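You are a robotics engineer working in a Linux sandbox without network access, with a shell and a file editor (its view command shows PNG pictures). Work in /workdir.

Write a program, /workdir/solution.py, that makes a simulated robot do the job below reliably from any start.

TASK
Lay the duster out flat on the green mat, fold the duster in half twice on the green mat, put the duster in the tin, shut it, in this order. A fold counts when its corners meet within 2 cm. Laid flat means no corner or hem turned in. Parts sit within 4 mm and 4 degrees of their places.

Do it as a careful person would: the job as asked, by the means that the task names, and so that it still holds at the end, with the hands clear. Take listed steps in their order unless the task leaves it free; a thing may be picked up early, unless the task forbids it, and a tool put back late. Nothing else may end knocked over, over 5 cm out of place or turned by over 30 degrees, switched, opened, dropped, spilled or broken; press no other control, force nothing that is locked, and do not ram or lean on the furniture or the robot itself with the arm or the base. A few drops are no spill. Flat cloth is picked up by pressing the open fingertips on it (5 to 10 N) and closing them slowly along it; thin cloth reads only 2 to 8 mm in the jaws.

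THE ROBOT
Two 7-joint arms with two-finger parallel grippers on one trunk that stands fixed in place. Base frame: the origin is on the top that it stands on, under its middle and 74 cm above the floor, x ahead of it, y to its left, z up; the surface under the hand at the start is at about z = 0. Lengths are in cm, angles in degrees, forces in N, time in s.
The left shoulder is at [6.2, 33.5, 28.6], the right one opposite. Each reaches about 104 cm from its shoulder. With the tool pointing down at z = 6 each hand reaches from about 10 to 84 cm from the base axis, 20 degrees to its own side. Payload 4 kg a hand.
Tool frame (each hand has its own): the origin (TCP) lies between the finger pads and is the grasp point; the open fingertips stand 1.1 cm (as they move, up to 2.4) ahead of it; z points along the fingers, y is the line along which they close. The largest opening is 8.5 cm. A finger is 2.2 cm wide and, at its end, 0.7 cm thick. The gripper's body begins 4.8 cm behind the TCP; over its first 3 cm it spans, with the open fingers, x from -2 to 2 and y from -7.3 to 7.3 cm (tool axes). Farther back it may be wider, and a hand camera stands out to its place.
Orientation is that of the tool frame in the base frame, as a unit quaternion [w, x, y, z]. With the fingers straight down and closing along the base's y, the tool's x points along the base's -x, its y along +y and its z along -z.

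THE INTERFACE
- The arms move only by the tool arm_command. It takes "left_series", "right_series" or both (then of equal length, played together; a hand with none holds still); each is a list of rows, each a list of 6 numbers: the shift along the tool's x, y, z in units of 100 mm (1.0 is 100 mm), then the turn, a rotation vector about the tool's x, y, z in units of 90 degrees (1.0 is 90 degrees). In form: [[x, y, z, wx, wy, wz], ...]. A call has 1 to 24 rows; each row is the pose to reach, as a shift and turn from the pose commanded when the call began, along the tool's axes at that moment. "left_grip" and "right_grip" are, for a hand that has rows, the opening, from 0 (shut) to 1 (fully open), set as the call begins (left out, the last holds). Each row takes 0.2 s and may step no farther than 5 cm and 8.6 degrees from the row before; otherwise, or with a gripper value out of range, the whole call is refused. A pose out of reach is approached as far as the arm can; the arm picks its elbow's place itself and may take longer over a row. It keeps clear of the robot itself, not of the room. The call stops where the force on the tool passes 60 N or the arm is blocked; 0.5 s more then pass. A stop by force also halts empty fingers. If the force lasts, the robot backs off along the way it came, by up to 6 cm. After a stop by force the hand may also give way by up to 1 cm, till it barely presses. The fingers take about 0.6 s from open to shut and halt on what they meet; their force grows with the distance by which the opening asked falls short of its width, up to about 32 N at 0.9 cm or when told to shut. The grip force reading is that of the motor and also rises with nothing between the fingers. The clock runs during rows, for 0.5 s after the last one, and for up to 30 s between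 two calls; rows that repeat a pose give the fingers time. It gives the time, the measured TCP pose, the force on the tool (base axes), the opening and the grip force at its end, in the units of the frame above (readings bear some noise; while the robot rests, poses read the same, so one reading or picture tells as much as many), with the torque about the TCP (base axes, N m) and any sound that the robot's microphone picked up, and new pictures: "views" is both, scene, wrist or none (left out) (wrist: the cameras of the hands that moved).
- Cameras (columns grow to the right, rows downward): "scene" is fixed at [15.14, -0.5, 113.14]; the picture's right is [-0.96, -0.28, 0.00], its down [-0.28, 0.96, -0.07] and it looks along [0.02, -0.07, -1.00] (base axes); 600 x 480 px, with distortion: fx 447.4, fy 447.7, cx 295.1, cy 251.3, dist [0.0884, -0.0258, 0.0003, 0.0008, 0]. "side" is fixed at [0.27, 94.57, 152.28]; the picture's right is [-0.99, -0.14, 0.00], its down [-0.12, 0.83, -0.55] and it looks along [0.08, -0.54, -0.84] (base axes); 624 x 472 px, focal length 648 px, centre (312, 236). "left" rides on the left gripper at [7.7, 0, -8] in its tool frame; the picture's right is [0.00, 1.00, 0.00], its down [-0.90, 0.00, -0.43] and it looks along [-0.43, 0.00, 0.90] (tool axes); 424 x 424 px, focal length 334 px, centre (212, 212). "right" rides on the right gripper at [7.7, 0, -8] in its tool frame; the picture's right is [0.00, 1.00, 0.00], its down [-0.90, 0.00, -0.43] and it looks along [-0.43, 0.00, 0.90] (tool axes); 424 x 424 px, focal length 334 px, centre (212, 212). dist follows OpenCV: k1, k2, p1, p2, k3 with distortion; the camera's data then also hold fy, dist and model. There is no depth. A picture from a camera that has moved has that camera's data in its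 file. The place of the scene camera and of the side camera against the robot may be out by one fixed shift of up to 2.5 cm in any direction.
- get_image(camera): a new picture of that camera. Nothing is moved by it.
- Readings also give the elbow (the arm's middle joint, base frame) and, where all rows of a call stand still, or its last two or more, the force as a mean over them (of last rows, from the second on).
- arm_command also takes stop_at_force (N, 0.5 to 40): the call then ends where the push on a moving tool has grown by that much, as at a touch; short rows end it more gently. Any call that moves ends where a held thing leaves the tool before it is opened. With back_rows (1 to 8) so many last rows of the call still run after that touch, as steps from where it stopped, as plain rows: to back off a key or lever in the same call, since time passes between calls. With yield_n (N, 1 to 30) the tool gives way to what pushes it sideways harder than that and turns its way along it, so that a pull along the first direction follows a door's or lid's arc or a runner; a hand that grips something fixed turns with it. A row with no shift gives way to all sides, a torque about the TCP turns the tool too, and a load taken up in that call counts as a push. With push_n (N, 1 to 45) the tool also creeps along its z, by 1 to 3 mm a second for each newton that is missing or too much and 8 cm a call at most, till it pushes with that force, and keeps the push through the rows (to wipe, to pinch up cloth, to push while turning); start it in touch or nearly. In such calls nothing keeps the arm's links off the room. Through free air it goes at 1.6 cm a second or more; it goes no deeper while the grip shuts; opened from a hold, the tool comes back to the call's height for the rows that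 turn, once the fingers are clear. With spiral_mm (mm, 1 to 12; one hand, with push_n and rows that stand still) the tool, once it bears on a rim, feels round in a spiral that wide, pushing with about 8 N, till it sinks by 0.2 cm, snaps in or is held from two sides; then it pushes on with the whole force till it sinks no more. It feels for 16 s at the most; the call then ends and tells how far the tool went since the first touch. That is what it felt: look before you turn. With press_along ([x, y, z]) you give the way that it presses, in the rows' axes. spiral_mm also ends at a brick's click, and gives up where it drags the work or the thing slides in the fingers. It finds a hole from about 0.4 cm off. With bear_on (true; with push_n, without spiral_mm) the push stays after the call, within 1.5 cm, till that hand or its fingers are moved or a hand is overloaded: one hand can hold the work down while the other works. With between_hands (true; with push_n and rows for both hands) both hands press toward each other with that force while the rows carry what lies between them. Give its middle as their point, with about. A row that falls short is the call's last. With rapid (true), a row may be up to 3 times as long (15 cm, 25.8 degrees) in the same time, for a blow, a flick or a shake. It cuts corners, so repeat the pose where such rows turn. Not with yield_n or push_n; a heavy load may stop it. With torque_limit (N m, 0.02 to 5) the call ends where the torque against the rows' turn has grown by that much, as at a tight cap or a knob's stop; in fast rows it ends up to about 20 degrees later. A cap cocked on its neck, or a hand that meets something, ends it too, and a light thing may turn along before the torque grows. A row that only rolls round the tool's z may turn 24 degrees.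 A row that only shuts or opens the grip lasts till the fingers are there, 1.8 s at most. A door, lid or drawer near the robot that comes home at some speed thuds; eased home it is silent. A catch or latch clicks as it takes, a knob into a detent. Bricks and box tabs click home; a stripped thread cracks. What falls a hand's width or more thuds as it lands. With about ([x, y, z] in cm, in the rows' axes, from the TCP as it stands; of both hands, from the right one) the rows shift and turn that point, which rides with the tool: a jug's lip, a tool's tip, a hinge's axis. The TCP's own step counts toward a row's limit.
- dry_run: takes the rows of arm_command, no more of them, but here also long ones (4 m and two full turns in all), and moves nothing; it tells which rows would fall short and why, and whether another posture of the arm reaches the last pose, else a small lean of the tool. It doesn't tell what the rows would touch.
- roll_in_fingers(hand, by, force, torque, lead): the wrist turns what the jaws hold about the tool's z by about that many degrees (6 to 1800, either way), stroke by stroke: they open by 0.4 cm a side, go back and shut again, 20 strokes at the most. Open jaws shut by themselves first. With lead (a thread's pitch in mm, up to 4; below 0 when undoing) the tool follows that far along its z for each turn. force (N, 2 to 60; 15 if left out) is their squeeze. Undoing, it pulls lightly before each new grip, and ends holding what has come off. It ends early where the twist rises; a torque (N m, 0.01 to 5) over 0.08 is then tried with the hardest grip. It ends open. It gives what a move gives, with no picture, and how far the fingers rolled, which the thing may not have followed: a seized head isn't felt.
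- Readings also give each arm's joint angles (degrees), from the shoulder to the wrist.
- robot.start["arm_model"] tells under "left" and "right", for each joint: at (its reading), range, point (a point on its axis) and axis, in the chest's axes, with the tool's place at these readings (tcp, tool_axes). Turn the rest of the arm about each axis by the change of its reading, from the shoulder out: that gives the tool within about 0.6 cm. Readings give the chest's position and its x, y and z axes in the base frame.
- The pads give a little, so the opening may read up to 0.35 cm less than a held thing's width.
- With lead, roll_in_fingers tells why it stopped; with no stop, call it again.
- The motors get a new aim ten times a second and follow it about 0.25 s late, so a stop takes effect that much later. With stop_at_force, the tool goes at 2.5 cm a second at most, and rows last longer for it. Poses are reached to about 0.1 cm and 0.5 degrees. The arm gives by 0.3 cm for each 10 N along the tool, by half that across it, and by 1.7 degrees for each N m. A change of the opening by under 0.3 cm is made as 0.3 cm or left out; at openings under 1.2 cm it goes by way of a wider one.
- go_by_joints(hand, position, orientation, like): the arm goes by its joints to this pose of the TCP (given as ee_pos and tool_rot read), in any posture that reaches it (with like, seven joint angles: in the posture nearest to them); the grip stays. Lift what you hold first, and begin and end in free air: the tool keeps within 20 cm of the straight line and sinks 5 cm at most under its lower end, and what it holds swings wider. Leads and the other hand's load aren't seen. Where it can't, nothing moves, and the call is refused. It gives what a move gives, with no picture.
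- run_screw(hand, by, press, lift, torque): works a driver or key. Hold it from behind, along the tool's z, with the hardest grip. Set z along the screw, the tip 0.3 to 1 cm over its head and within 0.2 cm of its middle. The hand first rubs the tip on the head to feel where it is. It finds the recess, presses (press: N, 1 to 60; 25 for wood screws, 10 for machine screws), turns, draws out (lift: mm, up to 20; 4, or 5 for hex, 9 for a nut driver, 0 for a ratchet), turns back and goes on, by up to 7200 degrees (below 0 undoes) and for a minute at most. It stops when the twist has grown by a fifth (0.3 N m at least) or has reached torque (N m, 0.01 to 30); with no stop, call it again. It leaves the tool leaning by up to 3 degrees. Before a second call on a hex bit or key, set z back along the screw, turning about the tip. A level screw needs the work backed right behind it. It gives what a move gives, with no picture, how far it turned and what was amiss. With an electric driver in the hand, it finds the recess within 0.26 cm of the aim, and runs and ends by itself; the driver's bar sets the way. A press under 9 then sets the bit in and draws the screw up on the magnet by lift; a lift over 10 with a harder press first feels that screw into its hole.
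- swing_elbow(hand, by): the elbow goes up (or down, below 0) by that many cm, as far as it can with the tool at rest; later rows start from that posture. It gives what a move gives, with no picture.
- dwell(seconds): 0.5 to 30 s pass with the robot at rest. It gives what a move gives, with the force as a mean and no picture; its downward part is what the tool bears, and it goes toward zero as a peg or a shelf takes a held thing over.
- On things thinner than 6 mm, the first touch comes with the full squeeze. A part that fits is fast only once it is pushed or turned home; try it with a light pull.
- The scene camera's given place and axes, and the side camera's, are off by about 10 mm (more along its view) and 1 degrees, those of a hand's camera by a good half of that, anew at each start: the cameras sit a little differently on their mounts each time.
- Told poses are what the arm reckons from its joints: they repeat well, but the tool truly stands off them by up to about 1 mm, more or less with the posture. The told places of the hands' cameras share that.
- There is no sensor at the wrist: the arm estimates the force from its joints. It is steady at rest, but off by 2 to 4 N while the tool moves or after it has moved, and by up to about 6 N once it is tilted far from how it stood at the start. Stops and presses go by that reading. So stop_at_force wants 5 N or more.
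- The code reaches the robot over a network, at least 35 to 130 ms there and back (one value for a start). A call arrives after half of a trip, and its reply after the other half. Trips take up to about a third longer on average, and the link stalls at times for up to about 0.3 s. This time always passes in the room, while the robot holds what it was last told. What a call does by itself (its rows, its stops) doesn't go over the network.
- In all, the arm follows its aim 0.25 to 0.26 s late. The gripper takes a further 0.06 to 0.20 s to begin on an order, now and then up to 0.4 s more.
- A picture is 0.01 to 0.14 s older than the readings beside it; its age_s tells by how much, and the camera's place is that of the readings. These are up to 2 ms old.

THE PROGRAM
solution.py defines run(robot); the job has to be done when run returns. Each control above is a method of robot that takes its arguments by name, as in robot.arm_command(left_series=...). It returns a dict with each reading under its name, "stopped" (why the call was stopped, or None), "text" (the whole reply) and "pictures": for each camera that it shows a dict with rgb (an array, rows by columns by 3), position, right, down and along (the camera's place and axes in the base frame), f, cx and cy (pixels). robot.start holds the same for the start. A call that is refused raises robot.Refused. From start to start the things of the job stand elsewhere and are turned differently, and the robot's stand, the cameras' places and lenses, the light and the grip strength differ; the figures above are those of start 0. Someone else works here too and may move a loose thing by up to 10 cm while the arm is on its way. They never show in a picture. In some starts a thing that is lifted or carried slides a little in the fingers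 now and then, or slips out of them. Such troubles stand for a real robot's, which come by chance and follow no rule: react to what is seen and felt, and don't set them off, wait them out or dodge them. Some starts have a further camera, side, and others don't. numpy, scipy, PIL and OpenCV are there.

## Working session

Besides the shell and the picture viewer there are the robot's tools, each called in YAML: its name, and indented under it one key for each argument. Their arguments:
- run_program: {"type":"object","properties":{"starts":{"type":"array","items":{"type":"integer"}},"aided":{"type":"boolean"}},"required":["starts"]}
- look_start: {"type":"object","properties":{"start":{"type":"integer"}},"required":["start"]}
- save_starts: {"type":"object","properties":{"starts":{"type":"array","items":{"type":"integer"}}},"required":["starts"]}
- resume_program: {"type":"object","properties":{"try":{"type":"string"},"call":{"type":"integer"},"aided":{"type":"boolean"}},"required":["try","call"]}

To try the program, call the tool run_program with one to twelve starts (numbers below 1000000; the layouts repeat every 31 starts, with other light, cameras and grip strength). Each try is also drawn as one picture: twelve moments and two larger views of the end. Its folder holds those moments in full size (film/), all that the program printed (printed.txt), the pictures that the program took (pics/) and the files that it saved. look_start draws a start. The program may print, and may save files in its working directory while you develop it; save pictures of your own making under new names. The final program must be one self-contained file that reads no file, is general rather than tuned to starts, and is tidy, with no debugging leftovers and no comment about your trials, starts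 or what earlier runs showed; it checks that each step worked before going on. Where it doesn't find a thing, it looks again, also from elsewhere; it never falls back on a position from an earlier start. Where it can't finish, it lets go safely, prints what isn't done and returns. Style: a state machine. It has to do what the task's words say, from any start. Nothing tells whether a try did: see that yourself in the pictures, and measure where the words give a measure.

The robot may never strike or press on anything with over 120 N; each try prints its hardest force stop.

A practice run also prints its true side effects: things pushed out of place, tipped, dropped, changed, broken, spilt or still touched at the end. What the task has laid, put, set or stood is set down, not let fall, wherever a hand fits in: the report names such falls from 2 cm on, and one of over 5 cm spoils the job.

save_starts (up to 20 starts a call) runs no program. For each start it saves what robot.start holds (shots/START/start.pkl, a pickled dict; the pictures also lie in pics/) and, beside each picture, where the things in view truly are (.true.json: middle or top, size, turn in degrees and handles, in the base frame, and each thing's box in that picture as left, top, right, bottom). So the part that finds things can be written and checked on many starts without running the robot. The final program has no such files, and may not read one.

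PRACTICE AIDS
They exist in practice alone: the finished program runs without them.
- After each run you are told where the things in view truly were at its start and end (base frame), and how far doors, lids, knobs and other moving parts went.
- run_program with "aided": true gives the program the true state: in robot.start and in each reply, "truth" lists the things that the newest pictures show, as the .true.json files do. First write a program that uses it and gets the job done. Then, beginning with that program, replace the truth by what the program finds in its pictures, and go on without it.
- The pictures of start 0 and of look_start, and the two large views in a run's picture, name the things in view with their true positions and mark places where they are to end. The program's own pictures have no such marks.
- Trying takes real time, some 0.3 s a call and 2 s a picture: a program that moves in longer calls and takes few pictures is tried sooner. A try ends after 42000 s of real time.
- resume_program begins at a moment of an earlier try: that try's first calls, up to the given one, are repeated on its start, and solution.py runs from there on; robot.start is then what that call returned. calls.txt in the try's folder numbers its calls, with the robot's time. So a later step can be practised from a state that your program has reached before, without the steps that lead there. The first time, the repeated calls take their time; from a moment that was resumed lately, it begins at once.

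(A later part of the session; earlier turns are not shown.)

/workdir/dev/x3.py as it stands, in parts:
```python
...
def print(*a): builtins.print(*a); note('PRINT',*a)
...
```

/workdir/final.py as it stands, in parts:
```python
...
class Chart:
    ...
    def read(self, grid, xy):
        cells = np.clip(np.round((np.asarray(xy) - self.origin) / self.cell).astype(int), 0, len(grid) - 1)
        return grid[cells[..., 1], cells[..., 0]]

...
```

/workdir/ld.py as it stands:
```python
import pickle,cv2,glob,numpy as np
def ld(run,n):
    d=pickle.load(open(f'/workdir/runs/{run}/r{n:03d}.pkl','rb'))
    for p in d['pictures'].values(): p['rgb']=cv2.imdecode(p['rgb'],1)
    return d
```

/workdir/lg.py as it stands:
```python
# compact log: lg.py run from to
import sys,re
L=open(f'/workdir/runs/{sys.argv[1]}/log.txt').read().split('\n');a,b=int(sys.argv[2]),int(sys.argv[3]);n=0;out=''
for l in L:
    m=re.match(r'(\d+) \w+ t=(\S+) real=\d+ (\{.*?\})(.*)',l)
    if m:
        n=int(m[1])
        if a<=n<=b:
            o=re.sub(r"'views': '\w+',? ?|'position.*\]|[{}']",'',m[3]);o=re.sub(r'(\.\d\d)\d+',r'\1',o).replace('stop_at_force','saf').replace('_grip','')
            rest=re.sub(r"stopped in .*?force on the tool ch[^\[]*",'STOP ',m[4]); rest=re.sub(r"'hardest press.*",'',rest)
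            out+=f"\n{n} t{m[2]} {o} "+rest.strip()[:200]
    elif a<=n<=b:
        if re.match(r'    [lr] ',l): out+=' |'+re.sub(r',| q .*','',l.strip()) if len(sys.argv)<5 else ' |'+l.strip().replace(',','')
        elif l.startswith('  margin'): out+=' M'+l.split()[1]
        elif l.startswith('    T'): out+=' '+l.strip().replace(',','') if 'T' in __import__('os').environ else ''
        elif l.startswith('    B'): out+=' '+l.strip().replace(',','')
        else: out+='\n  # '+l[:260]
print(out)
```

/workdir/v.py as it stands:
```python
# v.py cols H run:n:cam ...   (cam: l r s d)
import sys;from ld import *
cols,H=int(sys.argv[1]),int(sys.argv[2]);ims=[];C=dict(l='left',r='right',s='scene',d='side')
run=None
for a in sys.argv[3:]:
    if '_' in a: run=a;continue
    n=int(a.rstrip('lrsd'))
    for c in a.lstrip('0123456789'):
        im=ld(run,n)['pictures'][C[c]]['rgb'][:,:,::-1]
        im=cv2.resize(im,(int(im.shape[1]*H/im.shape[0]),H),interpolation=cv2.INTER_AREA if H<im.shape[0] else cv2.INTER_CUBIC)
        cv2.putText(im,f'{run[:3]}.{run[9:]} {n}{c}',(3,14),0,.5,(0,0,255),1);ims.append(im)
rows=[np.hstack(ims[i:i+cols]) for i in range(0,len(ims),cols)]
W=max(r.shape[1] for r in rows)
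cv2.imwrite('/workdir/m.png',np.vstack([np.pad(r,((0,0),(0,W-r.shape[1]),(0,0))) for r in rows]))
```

View /workdir/m.png

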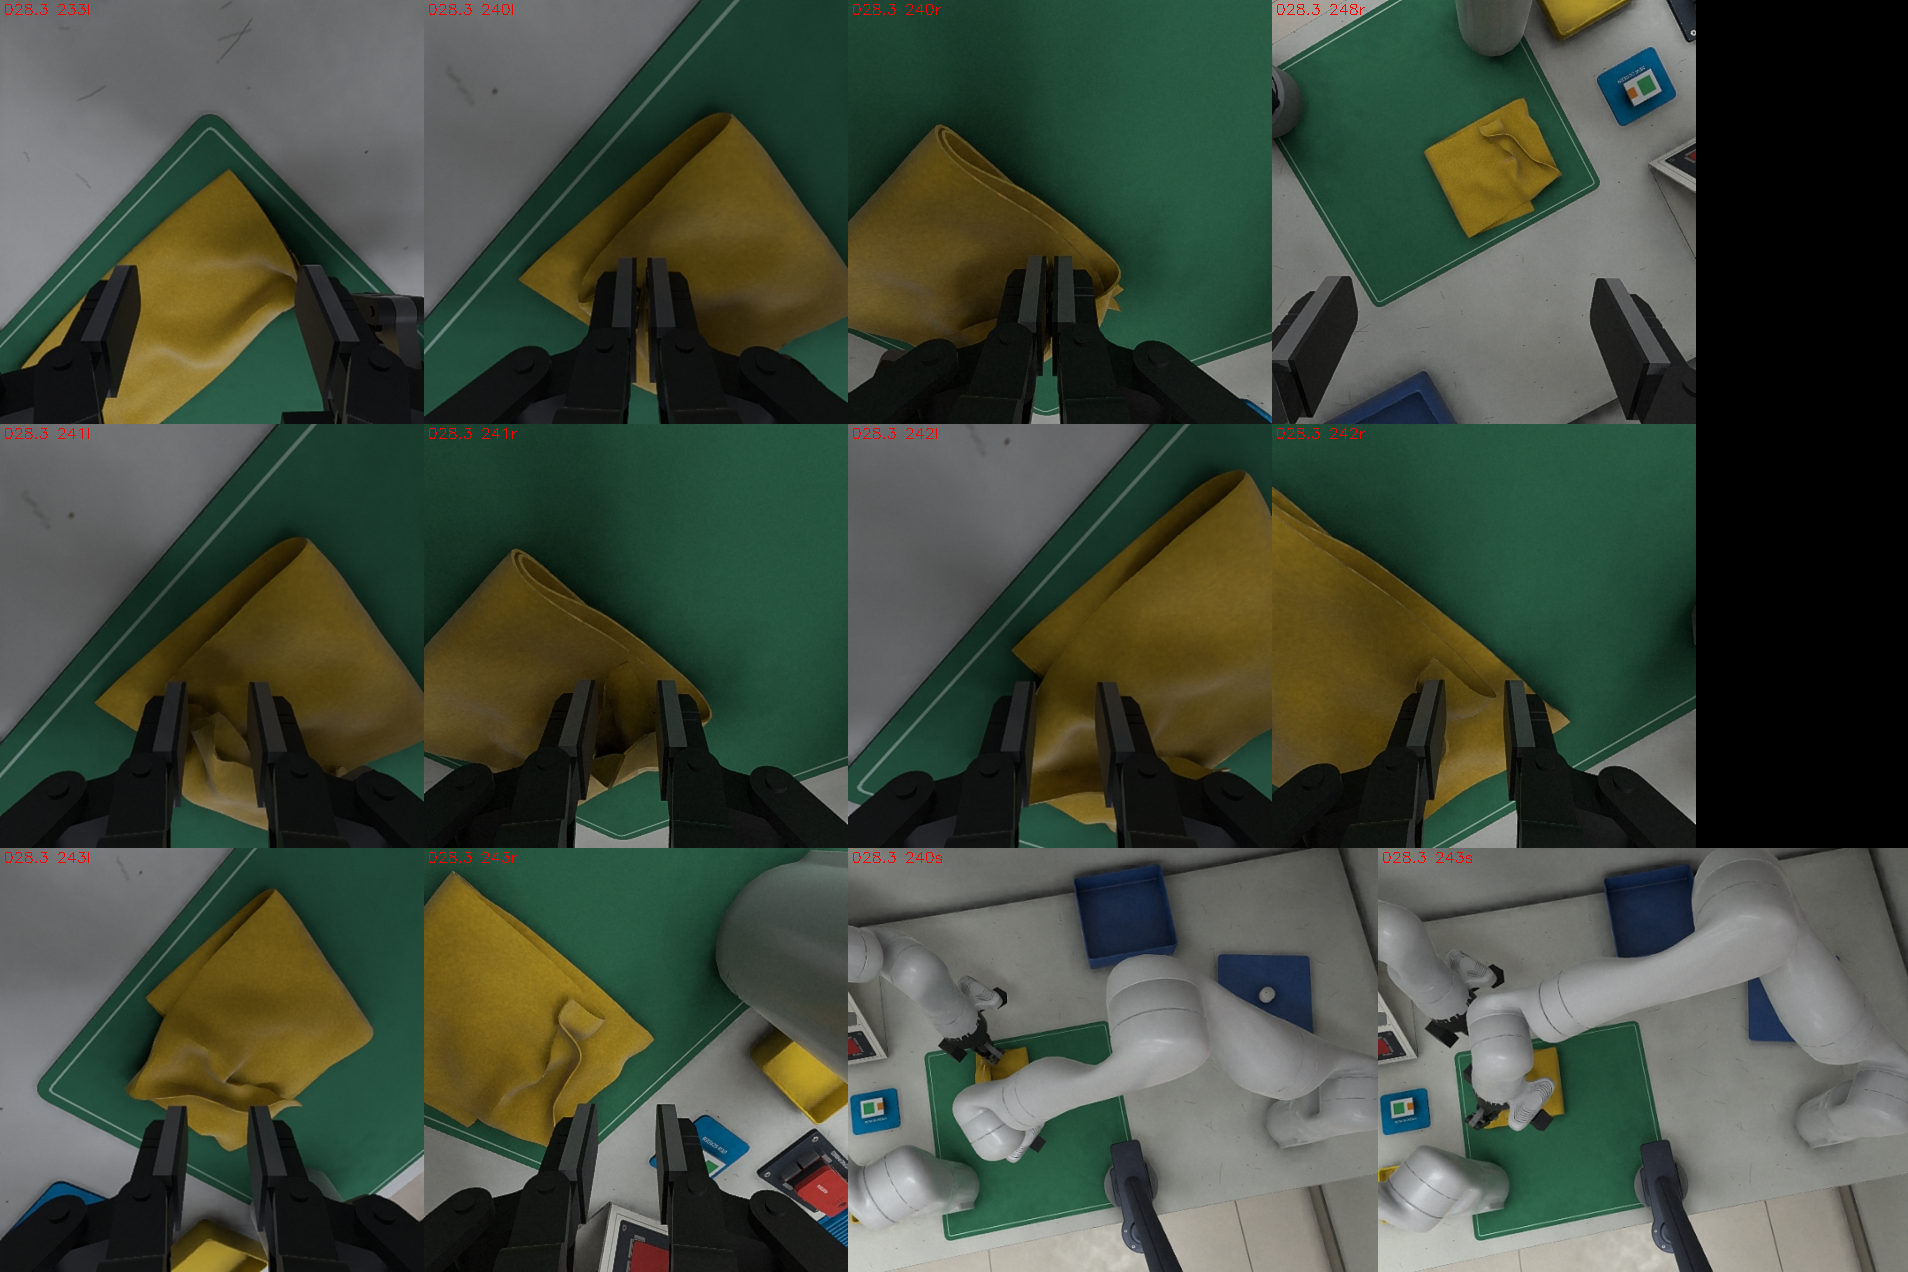

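```bash
cd /workdir; for s in 0 1 2 3 5 6 8 14 15 19 24; do echo == $s; python3 lg.py 028_start$s 0 400 | grep -A2 '>> stretch' | grep -v '^--' | grep -v '>> stretch' | cut -c1-150 | head -6; done; python3 - <<'E'
from ld import *
print([s for s in (0,1,2,3,4,5,6,8,14,15,19,24) if 'side' in ld(f'028_start{s}',0)['pictures']])
E
```

```text
== 0
73 t159.7   |l [36.03 -2.75 33.33] F [1.9 1.1 -0.2] w 0.2 32.0 |r [12.94 -6.86 33.27] F [1.0 -0.2 1.2] w 0.2 32.3 B tin [51.3 -16.9 2.5] 53.0 0 B tin 
74 t164.8   |l [28.69 25.29 4.44] F [0.5 0.5 0.4] w 0.2 31.3 |r [5.02 20.69 4.43] F [-0.2 -2.0 2.0] w 0.2 32.0 B tin [51.3 -16.9 2.5] 53.0 0 B tin lid
112 t230.1 saf: 5 STOP |l [41.19 -5.73 36.31] F [-3.2 -0.1 1.1] w 0.2 31.1
113 t231.1   |l [40.28 -5.78 33.29] F [0.6 1.2 0.1] w 0.2 31.8 |r [23.01 -8.77 33.27] F [-0.7 -1.1 2.0] w 0.2 31.0 B tin [51.3 -16.9 2.5] 53.0 0 B tin
142 t285.7   |l [36.09 -2.74 33.32] F [1.2 -0.2 1.6] w 0.2 31.9 |r [12.92 -6.83 33.27] F [0.6 -0.8 1.2] w 0.12 31.9 B tin [51.3 -16.9 2.5] 53.0 0 B ti
143 t290.8   |l [28.7 25.31 4.5] F [2.0 0.8 0.7] w 0.2 32.2 |r [4.97 20.76 4.46] F [-1.7 -2.0 1.2] w 0.12 32.1 B tin [51.3 -16.9 2.5] 53.0 0 B tin lid
== 1
82 t174.0 saf: 5  |l [39.6 -2.04 36.2] F [-2.3 -1.4 0.2] w 0.32 6.6
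83 t174.9   |l [36.13 -2.56 33.34] F [1.4 0.6 1.3] w 0.32 5.8 |r [12.78 -6.84 33.33] F [1.3 -1.4 1.9] w 0.2 44.8 B tin [53.8 -6.1 2.5] 0.0 0 B tin lid
210 t420.7   |l [43.29 -4.92 33.33] F [1.2 -1.2 0.0] w 0.2 44.4 |r [20.2 -9.13 33.35] F [-0.5 -2.0 2.1] w 0.15 44.5 B tin [53.8 -6.1 2.5] 0.0 0 B tin 
211 t425.1   |l [35.38 22.98 4.36] F [-1.4 -2.0 -1.8] w 0.2 44.7 |r [12.04 18.9 4.42] F [-0.5 -1.2 1.4] w 0.15 44.6 B tin [53.8 -6.1 2.5] 0.0 0 B tin 
== 2
74 t161.8 saf: 5  |l [38.65 -2.27 36.3] F [-0.4 -0.7 0.4] w 0.28 5.3
75 t163.5   |l [36.15 -2.87 33.29] F [0.5 -0.5 1.6] w 0.28 5.3 |r [12.79 -6.61 33.31] F [0.4 -2.0 2.1] w 0.2 34.3 B tin [46.3 -20.0 2.5] -160.0 0 B ti
104 t223.4 saf: 5  |l [43.73 -5.22 36.35] F [-1.3 -1.2 0.7] w 0.28 5.1
105 t224.4   |l [43.08 -5.4 33.24] F [-1.5 -0.4 1.1] w 0.28 4.7 |r [20.1 -9.08 33.27] F [1.3 -0.2 -0.8] w 0.25 6.3 B tin [46.3 -20.0 2.5] -160.0 0 B t
132 t275.2   |l [43.2 -5.31 33.31] F [-2.2 -0.3 -0.1] w 0.25 33.5 |r [20.03 -8.99 33.28] F [-0.5 -1.8 0.0] w 0.25 7.7 B tin [46.3 -20.0 2.5] -160.0 0 
133 t279.6   |l [35.54 22.82 4.56] F [0.4 -0.7 -0.3] w 0.25 33.8 |r [12.55 19.23 4.54] F [-2.1 -1.4 1.2] w 0.25 7.2 B tin [46.3 -20.0 2.5] -160.0 0 B 
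== 3
73 t167.6   |l [36.04 -2.74 33.27] F [0.6 0.1 0.4] w 0.2 32.3 |r [12.89 -6.72 33.27] F [0.5 -0.2 0.9] w 0.16 32.3 B tin [54.2 -9.5 2.5] 90.0 0 B tin l
74 t172.7   |l [28.67 25.13 4.39] F [0.5 -0.2 2.0] w 0.2 32.4 |r [5.15 20.78 4.47] F [-0.2 0.6 -2.4] w 0.16 33.1 B tin [54.2 -9.5 2.5] 90.0 0 B tin li
105 t231.5   |l [36.14 -2.76 33.28] F [-0.4 0.4 2.1] w 0.16 32.4 |r [12.9 -6.7 33.29] F [0.7 -1.0 -0.1] w 0.24 5.8 B tin [54.2 -9.5 2.5] 90.0 0 B tin 
106 t236.8   |l [28.46 25.32 4.57] F [0.8 -0.2 1.8] w 0.16 32.6 |r [5.19 20.86 4.53] F [-0.9 0.8 0.3] w 0.24 5.7 B tin [54.2 -9.5 2.5] 90.0 0 B tin li
293 t631.4 saf: 5  |l [47.06 -4.68 36.25] F [-0.3 0.7 0.0] w 0.2 32.6
294 t632.4   |l [43.23 -5.21 33.26] F [0.3 0.3 0.3] w 0.2 32.5 |r [19.97 -9.19 33.3] F [1.4 0.9 0.0] w 0.48 6.1 B tin [54.2 -9.5 2.5] 90.0 0 B tin lid
== 5
83 t176.3   |l [35.98 -2.64 33.32] F [-0.9 -0.2 -0.3] w 0.16 41.0 |r [12.94 -6.88 33.24] F [-1.1 -0.2 0.2] w 0.16 40.9 B tin [52.9 -8.4 2.5] -12.0 0 B
84 t181.4   |l [28.22 25.17 4.4] F [0.8 1.4 -1.6] w 0.16 41.2 |r [4.7 20.43 4.4] F [-0.9 -1.6 0.7] w 0.16 41.1 B tin [52.9 -8.4 2.5] -12.0 0 B tin lid
117 t243.6 saf: 5  |l [36.36 -2.65 36.22] F [-4.0 -1.0 -1.7] w 0.24 8.2
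118 t244.6   |l [35.85 -2.76 33.31] F [-2.2 -0.2 0.1] w 0.24 7.9 |r [13.05 -6.83 33.37] F [3.1 0.5 0.5] w 0.24 41.2 B tin [52.9 -8.4 2.5] -12.0 0 B ti
145 t298.2   |l [35.98 -2.71 33.3] F [-0.5 -0.8 0.2] w 0.19 40.7 |r [12.85 -6.79 33.27] F [-1.7 -0.9 0.8] w 0.16 40.9 B tin [52.9 -8.4 2.5] -12.0 0 B 
146 t303.3   |l [28.3 25.28 4.45] F [0.4 -0.6 -0.8] w 0.19 41.1 |r [4.78 20.61 4.53] F [-0.8 -1.0 -0.8] w 0.16 40.4 B tin [52.9 -8.4 2.5] -12.0 0 B ti
== 6
73 t174.2   |l [36.13 -2.77 33.22] F [1.7 2.2 -1.7] w 0.2 40.9 |r [12.9 -6.59 33.28] F [1.1 0.2 0.2] w 0.17 40.4 B tin [40.6 -21.0 2.5] -90.0 0 B tin 
74 t180.8   |l [28.56 25.56 4.66] F [0.8 1.6 -0.9] w 0.2 40.6 |r [5.0 20.89 4.52] F [-1.3 -0.5 -2.4] w 0.17 40.3 B tin [40.6 -21.0 2.5] -90.0 0 B tin 
195 t409.6 saf: 5  |l [43.7 -5.07 36.34] F [-2.2 2.1 -1.5] w 0.26 14.8
196 t410.8   |l [43.06 -5.14 33.38] F [-0.3 0.5 -0.1] w 0.26 15.1 |r [20.23 -9.13 33.41] F [4.9 1.6 -1.9] w 0.26 4.9 B tin [40.6 -21.0 2.5] -90.0 0 B 
225 t470.3   |l [35.99 -2.79 33.29] F [0.2 0.9 -1.0] w 0.17 40.7 |r [12.89 -6.64 33.21] F [0.1 0.1 -2.2] w 0.2 41.0 B tin [40.6 -21.0 2.5] -90.0 0 B t
226 t475.5   |l [28.59 25.35 4.46] F [2.0 0.9 -1.8] w 0.17 41.4 |r [4.81 20.9 4.54] F [0.0 -0.4 0.7] w 0.2 40.8 B tin [40.6 -21.0 2.5] -90.0 0 B tin l
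== 8
85 t179.9   |l [35.99 -2.72 33.2] F [0.2 0.8 0.8] w 0.22 41.7 |r [12.78 -6.75 33.29] F [3.6 -1.0 3.0] w 0.22 41.9 B tin [53.0 -1.1 2.5] 180.0 0 B tin 
86 t184.9   |l [28.54 25.2 4.43] F [-1.0 -1.1 1.1] w 0.22 41.3 |r [4.87 20.48 4.35] F [1.7 -2.6 0.4] w 0.22 41.9 B tin [53.0 -1.1 2.5] 180.0 0 B tin l
113 t233.6   |l [36.05 -2.71 33.29] F [-1.1 -1.4 0.6] w 0.14 42.1 |r [12.91 -6.8 33.24] F [1.9 0.1 0.1] w 0.25 17.1 B tin [53.0 -1.1 2.5] 180.0 0 B ti
114 t239.8   |l [28.28 25.4 4.57] F [-1.3 0.5 1.4] w 0.14 41.6 |r [4.93 20.65 4.46] F [1.8 -1.8 0.7] w 0.25 16.6 B tin [53.0 -1.1 2.5] 180.0 0 B tin l
142 t290.2   |l [36.02 -2.72 33.26] F [-0.8 0.9 0.5] w 0.14 41.6 |r [12.83 -6.77 33.24] F [1.8 -1.8 1.6] w 0.25 41.6 B tin [53.0 -1.1 2.5] 180.0 0 B t
143 t295.0   |l [28.54 25.36 4.51] F [-0.9 -0.7 1.4] w 0.14 41.9 |r [4.97 20.56 4.34] F [1.5 -1.1 1.0] w 0.25 41.9 B tin [53.0 -1.1 2.5] 180.0 0 B tin
== 14
72 t161.4 saf: 5  |l [36.29 -3.29 36.22] F [-1.9 -0.9 0.7] w 0.24 25.8
73 t162.3   |l [35.98 -3.15 33.29] F [-0.9 -1.8 1.7] w 0.24 25.3 |r [12.73 -6.69 33.29] F [2.2 0.3 0.4] w 0.21 25.9 B tin [50.6 -17.1 2.5] -136.0 0 B 
102 t220.4 saf: 5  |l [36.21 -3.24 36.22] F [-3.4 -0.1 1.2] w 0.24 25.8
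103 t221.4   |l [35.88 -3.23 33.28] F [0.3 -0.2 3.3] w 0.24 25.2 |r [12.88 -6.69 33.28] F [2.0 -0.5 1.5] w 0.24 3.1 B tin [50.6 -17.1 2.5] -136.0 0 B 
135 t280.8 saf: 5 STOP |l [42.82 -5.95 36.15] F [-2.7 -0.7 0.0] w 0.24 25.8
136 t281.7   |l [41.94 -5.96 33.3] F [0.0 -1.3 1.9] w 0.24 25.9 |r [21.12 -9.06 33.28] F [-1.0 -0.9 2.9] w 0.21 26.0 B tin [50.6 -17.1 2.5] -136.0 0 B
== 15
73 t168.3 saf: 5  |l [43.36 -5.08 36.24] F [-2.0 -0.3 1.5] w 0.17 33.8
74 t172.1 saf: 5  |l [48.62 -4.23 36.2] F [-5.5 -1.9 -1.6] w 0.17 34.1
104 t231.5   |l [43.04 -5.15 33.37] F [-2.0 -0.2 0.6] w 0.19 33.8 |r [19.84 -8.99 33.28] F [-0.9 0.1 0.2] w 0.05 33.4 B tin [53.0 -16.1 2.5] -90.0 0 B
105 t236.0   |l [35.1 22.9 4.5] F [-0.2 0.7 0.6] w 0.19 33.7 |r [12.12 19.19 4.54] F [-0.8 0.4 0.5] w 0.05 33.8 B tin [53.0 -16.1 2.5] -90.0 0 B tin l
131 t289.4   |l [35.87 -2.75 33.25] F [0.5 -1.1 -0.4] w 0.17 33.8 |r [12.76 -6.47 33.18] F [-1.2 -0.4 0.8] w 0.19 33.6 B tin [53.0 -16.1 2.5] -90.0 0 
132 t294.5   |l [28.36 25.65 4.65] F [-0.5 -0.5 0.7] w 0.17 33.8 |r [4.82 20.89 4.42] F [-0.4 -0.4 -0.4] w 0.19 33.8 B tin [53.0 -16.1 2.5] -90.0 0 B 
== 19
73 t159.0   |l [36.01 -3.19 33.22] F [0.2 1.0 -0.1] w 0.28 7.6 |r [12.69 -6.82 33.23] F [0.2 0.6 0.2] w 0.2 25.5 B tin [40.1 -21.1 2.5] -91.0 0 B tin 
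74 t164.5   |l [28.54 24.94 4.38] F [0.4 -0.1 -0.9] w 0.28 8.1 |r [5.15 20.66 4.33] F [0.0 -0.3 -0.1] w 0.2 25.6 B tin [40.1 -21.1 2.5] -91.0 0 B tin 
104 t215.1 saf: 5  |l [36.58 -3.01 36.33] F [-4.6 0.4 -0.9] w 0.28 25.0
105 t216.0   |l [35.77 -3.21 33.32] F [-3.9 0.0 0.6] w 0.28 25.6 |r [12.93 -6.84 33.33] F [3.5 1.2 0.9] w 0.2 25.7 B tin [40.1 -21.1 2.5] -91.0 0 B ti
136 t272.0 saf: 5  |l [36.25 -3.08 36.24] F [-1.6 0.9 -0.5] w 0.88 25.6
137 t273.0   |l [35.93 -3.17 33.39] F [-0.1 0.7 -0.5] w 0.88 25.9 |r [12.7 -6.83 33.28] F [0.3 1.0 0.7] w 0.2 25.6 B tin [40.1 -21.1 2.5] -91.0 0 B ti
== 24
92 t195.2 saf: 5  |l [38.73 -2.2 36.25] F [-2.3 1.2 -0.5] w 0.2 20.5
93 t196.2   |l [35.53 -2.56 33.27] F [0.4 1.7 0.3] w 0.2 20.4 |r [12.17 -6.46 33.31] F [1.0 0.3 0.5] w 0.2 19.4 B tin [51.2 -18.3 2.5] -35.0 0 B tin l
142 t283.5 saf: 5 STOP |l [35.47 -2.75 36.27] F [-2.0 0.5 0.7] w 0.15 19.9
143 t284.5   |l [34.4 -2.71 33.31] F [-0.8 0.0 2.7] w 0.15 20.0 |r [13.41 -6.24 33.29] F [0.4 -0.6 -0.1] w 0.41 19.8 B tin [51.2 -18.3 2.5] -35.0 0 B 
188 t375.8 saf: 5 STOP |l [40.04 -5.66 36.21] F [-0.3 2.6 2.2] w 0.27 19.9
189 t376.8   |l [37.88 -5.87 33.28] F [-0.1 3.0 0.7] w 0.27 20.4 |r [24.13 -8.21 33.24] F [0.4 1.4 1.0] w 0.24 5.8 B tin [51.2 -18.3 2.5] -35.0 0 B ti
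[0, 1, 2, 3, 4, 5, 6, 8, 14, 15, 19, 24]
```

```bash
cd /workdir; python3 v.py 6 315 028_start6 73lrs 74lr 76r 028_start8 85lrs 86lr 88r 028_start19 73lrs 74lr 76r 028_start6 196lrs 197lr 199r 028_start5 83lrs 84lr 86r; grep -h -B0 -A3 "push_n.*\|^$" /dev/null; python3 - <<'E'
import re,glob
rows=[]
for f in glob.glob('/workdir/runs/028_*/log.txt'):
    L=open(f).read().split('\n')
    for i,l in enumerate(L):
        if re.search(r"_grip': 0\.0.*push_n",l):
            pr=[x for x in L[i-4:i] if re.match(r'    [lr] \[',x)][-1]; nx=[x for x in L[i+1:i+6] if re.match(r'    [lr] \[',x)]
            g=lambda x:tuple(map(float,re.search(r' w (\S+) (\S+)',x).groups()))
            rows.append((g(pr),g(nx[0]),g(nx[1])))
rows.sort()
print(len(rows))
for r in rows[::4]: print(r)
E
```

```text
178
((1.08, 2.0), (0.36, 11.8), (0.36, 11.4))
((1.15, 3.2), (0.31, 33.6), (0.31, 34.5))
((1.19, 6.3), (0.89, 40.3), (0.89, 40.8))
((1.2, 0.3), (0.32, 4.1), (0.32, 3.5))
((1.2, 1.7), (0.19, 6.2), (0.19, 5.7))
((1.22, 0.0), (0.29, 41.9), (0.29, 41.9))
((1.24, 0.1), (0.2, 44.8), (0.2, 45.0))
((1.24, 1.9), (0.32, 14.9), (0.32, 15.0))
((1.25, 1.5), (0.29, 34.1), (0.29, 33.6))
((1.28, 0.5), (0.2, 31.9), (0.2, 32.2))
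((1.28, 1.9), (0.28, 5.7), (0.28, 5.3))
((1.29, 0.6), (0.28, 5.3), (0.28, 4.9))
((1.29, 2.5), (0.21, 25.1), (0.21, 25.6))
((1.32, 0.3), (0.24, 32.7), (0.24, 32.3))
((1.32, 1.2), (0.05, 40.7), (0.05, 40.9))
((1.32, 1.6), (0.36, 9.0), (0.36, 8.8))
((1.33, 0.7), (0.21, 25.7), (0.21, 26.0))
((1.33, 1.5), (0.44, 9.3), (0.44, 8.3))
((1.33, 2.1), (0.22, 41.7), (0.22, 41.9))
((1.35, 0.7), (0.43, 5.1), (0.43, 4.5))
((1.36, 0.2), (0.15, 2.0), (0.03, 0.0))
((1.36, 1.1), (0.2, 19.8), (0.2, 19.8))
((1.36, 2.2), (0.52, 6.0), (0.48, 5.9))
((1.37, 1.6), (0.22, 17.4), (0.22, 17.1))
((1.39, 0.0), (0.17, 34.2), (0.17, 33.3))
((1.39, 1.2), (0.17, 40.8), (0.17, 40.7))
((1.39, 2.2), (0.53, 6.1), (0.24, 44.9))
((1.4, 0.0), (0.2, 33.4), (0.2, 32.8))
((1.4, 0.1), (0.2, 12.4), (0.24, 12.8))
((1.4, 0.5), (0.16, 32.5), (0.16, 32.8))
((1.4, 0.8), (0.31, 34.2), (0.31, 34.2))
((1.4, 1.5), (0.2, 33.0), (0.2, 33.1))
((1.41, 0.1), (0.16, 40.8), (0.16, 41.3))
((1.43, 2.1), (0.31, 3.6), (0.31, 4.0))
((1.44, 0.2), (0.2, 32.8), (0.16, 33.1))
((1.44, 1.4), (0.17, 40.6), (0.17, 40.6))
((1.44, 1.6), (0.64, 3.8), (0.28, 25.4))
((1.44, 2.2), (0.84, 19.5), (0.48, 5.9))
((1.44, 2.9), (0.12, 32.1), (0.12, 32.0))
((1.45, 0.3), (0.0, 33.5), (0.0, 33.2))
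((1.45, 1.7), (0.44, 19.5), (0.44, 19.8))
((1.48, 1.5), (0.2, 25.9), (0.2, 25.8))
((1.48, 2.2), (0.28, 33.0), (0.28, 33.0))
((1.51, 2.1), (0.2, 20.2), (0.2, 19.7))
((1.52, 3.0), (0.76, 8.2), (0.68, 5.9))
```

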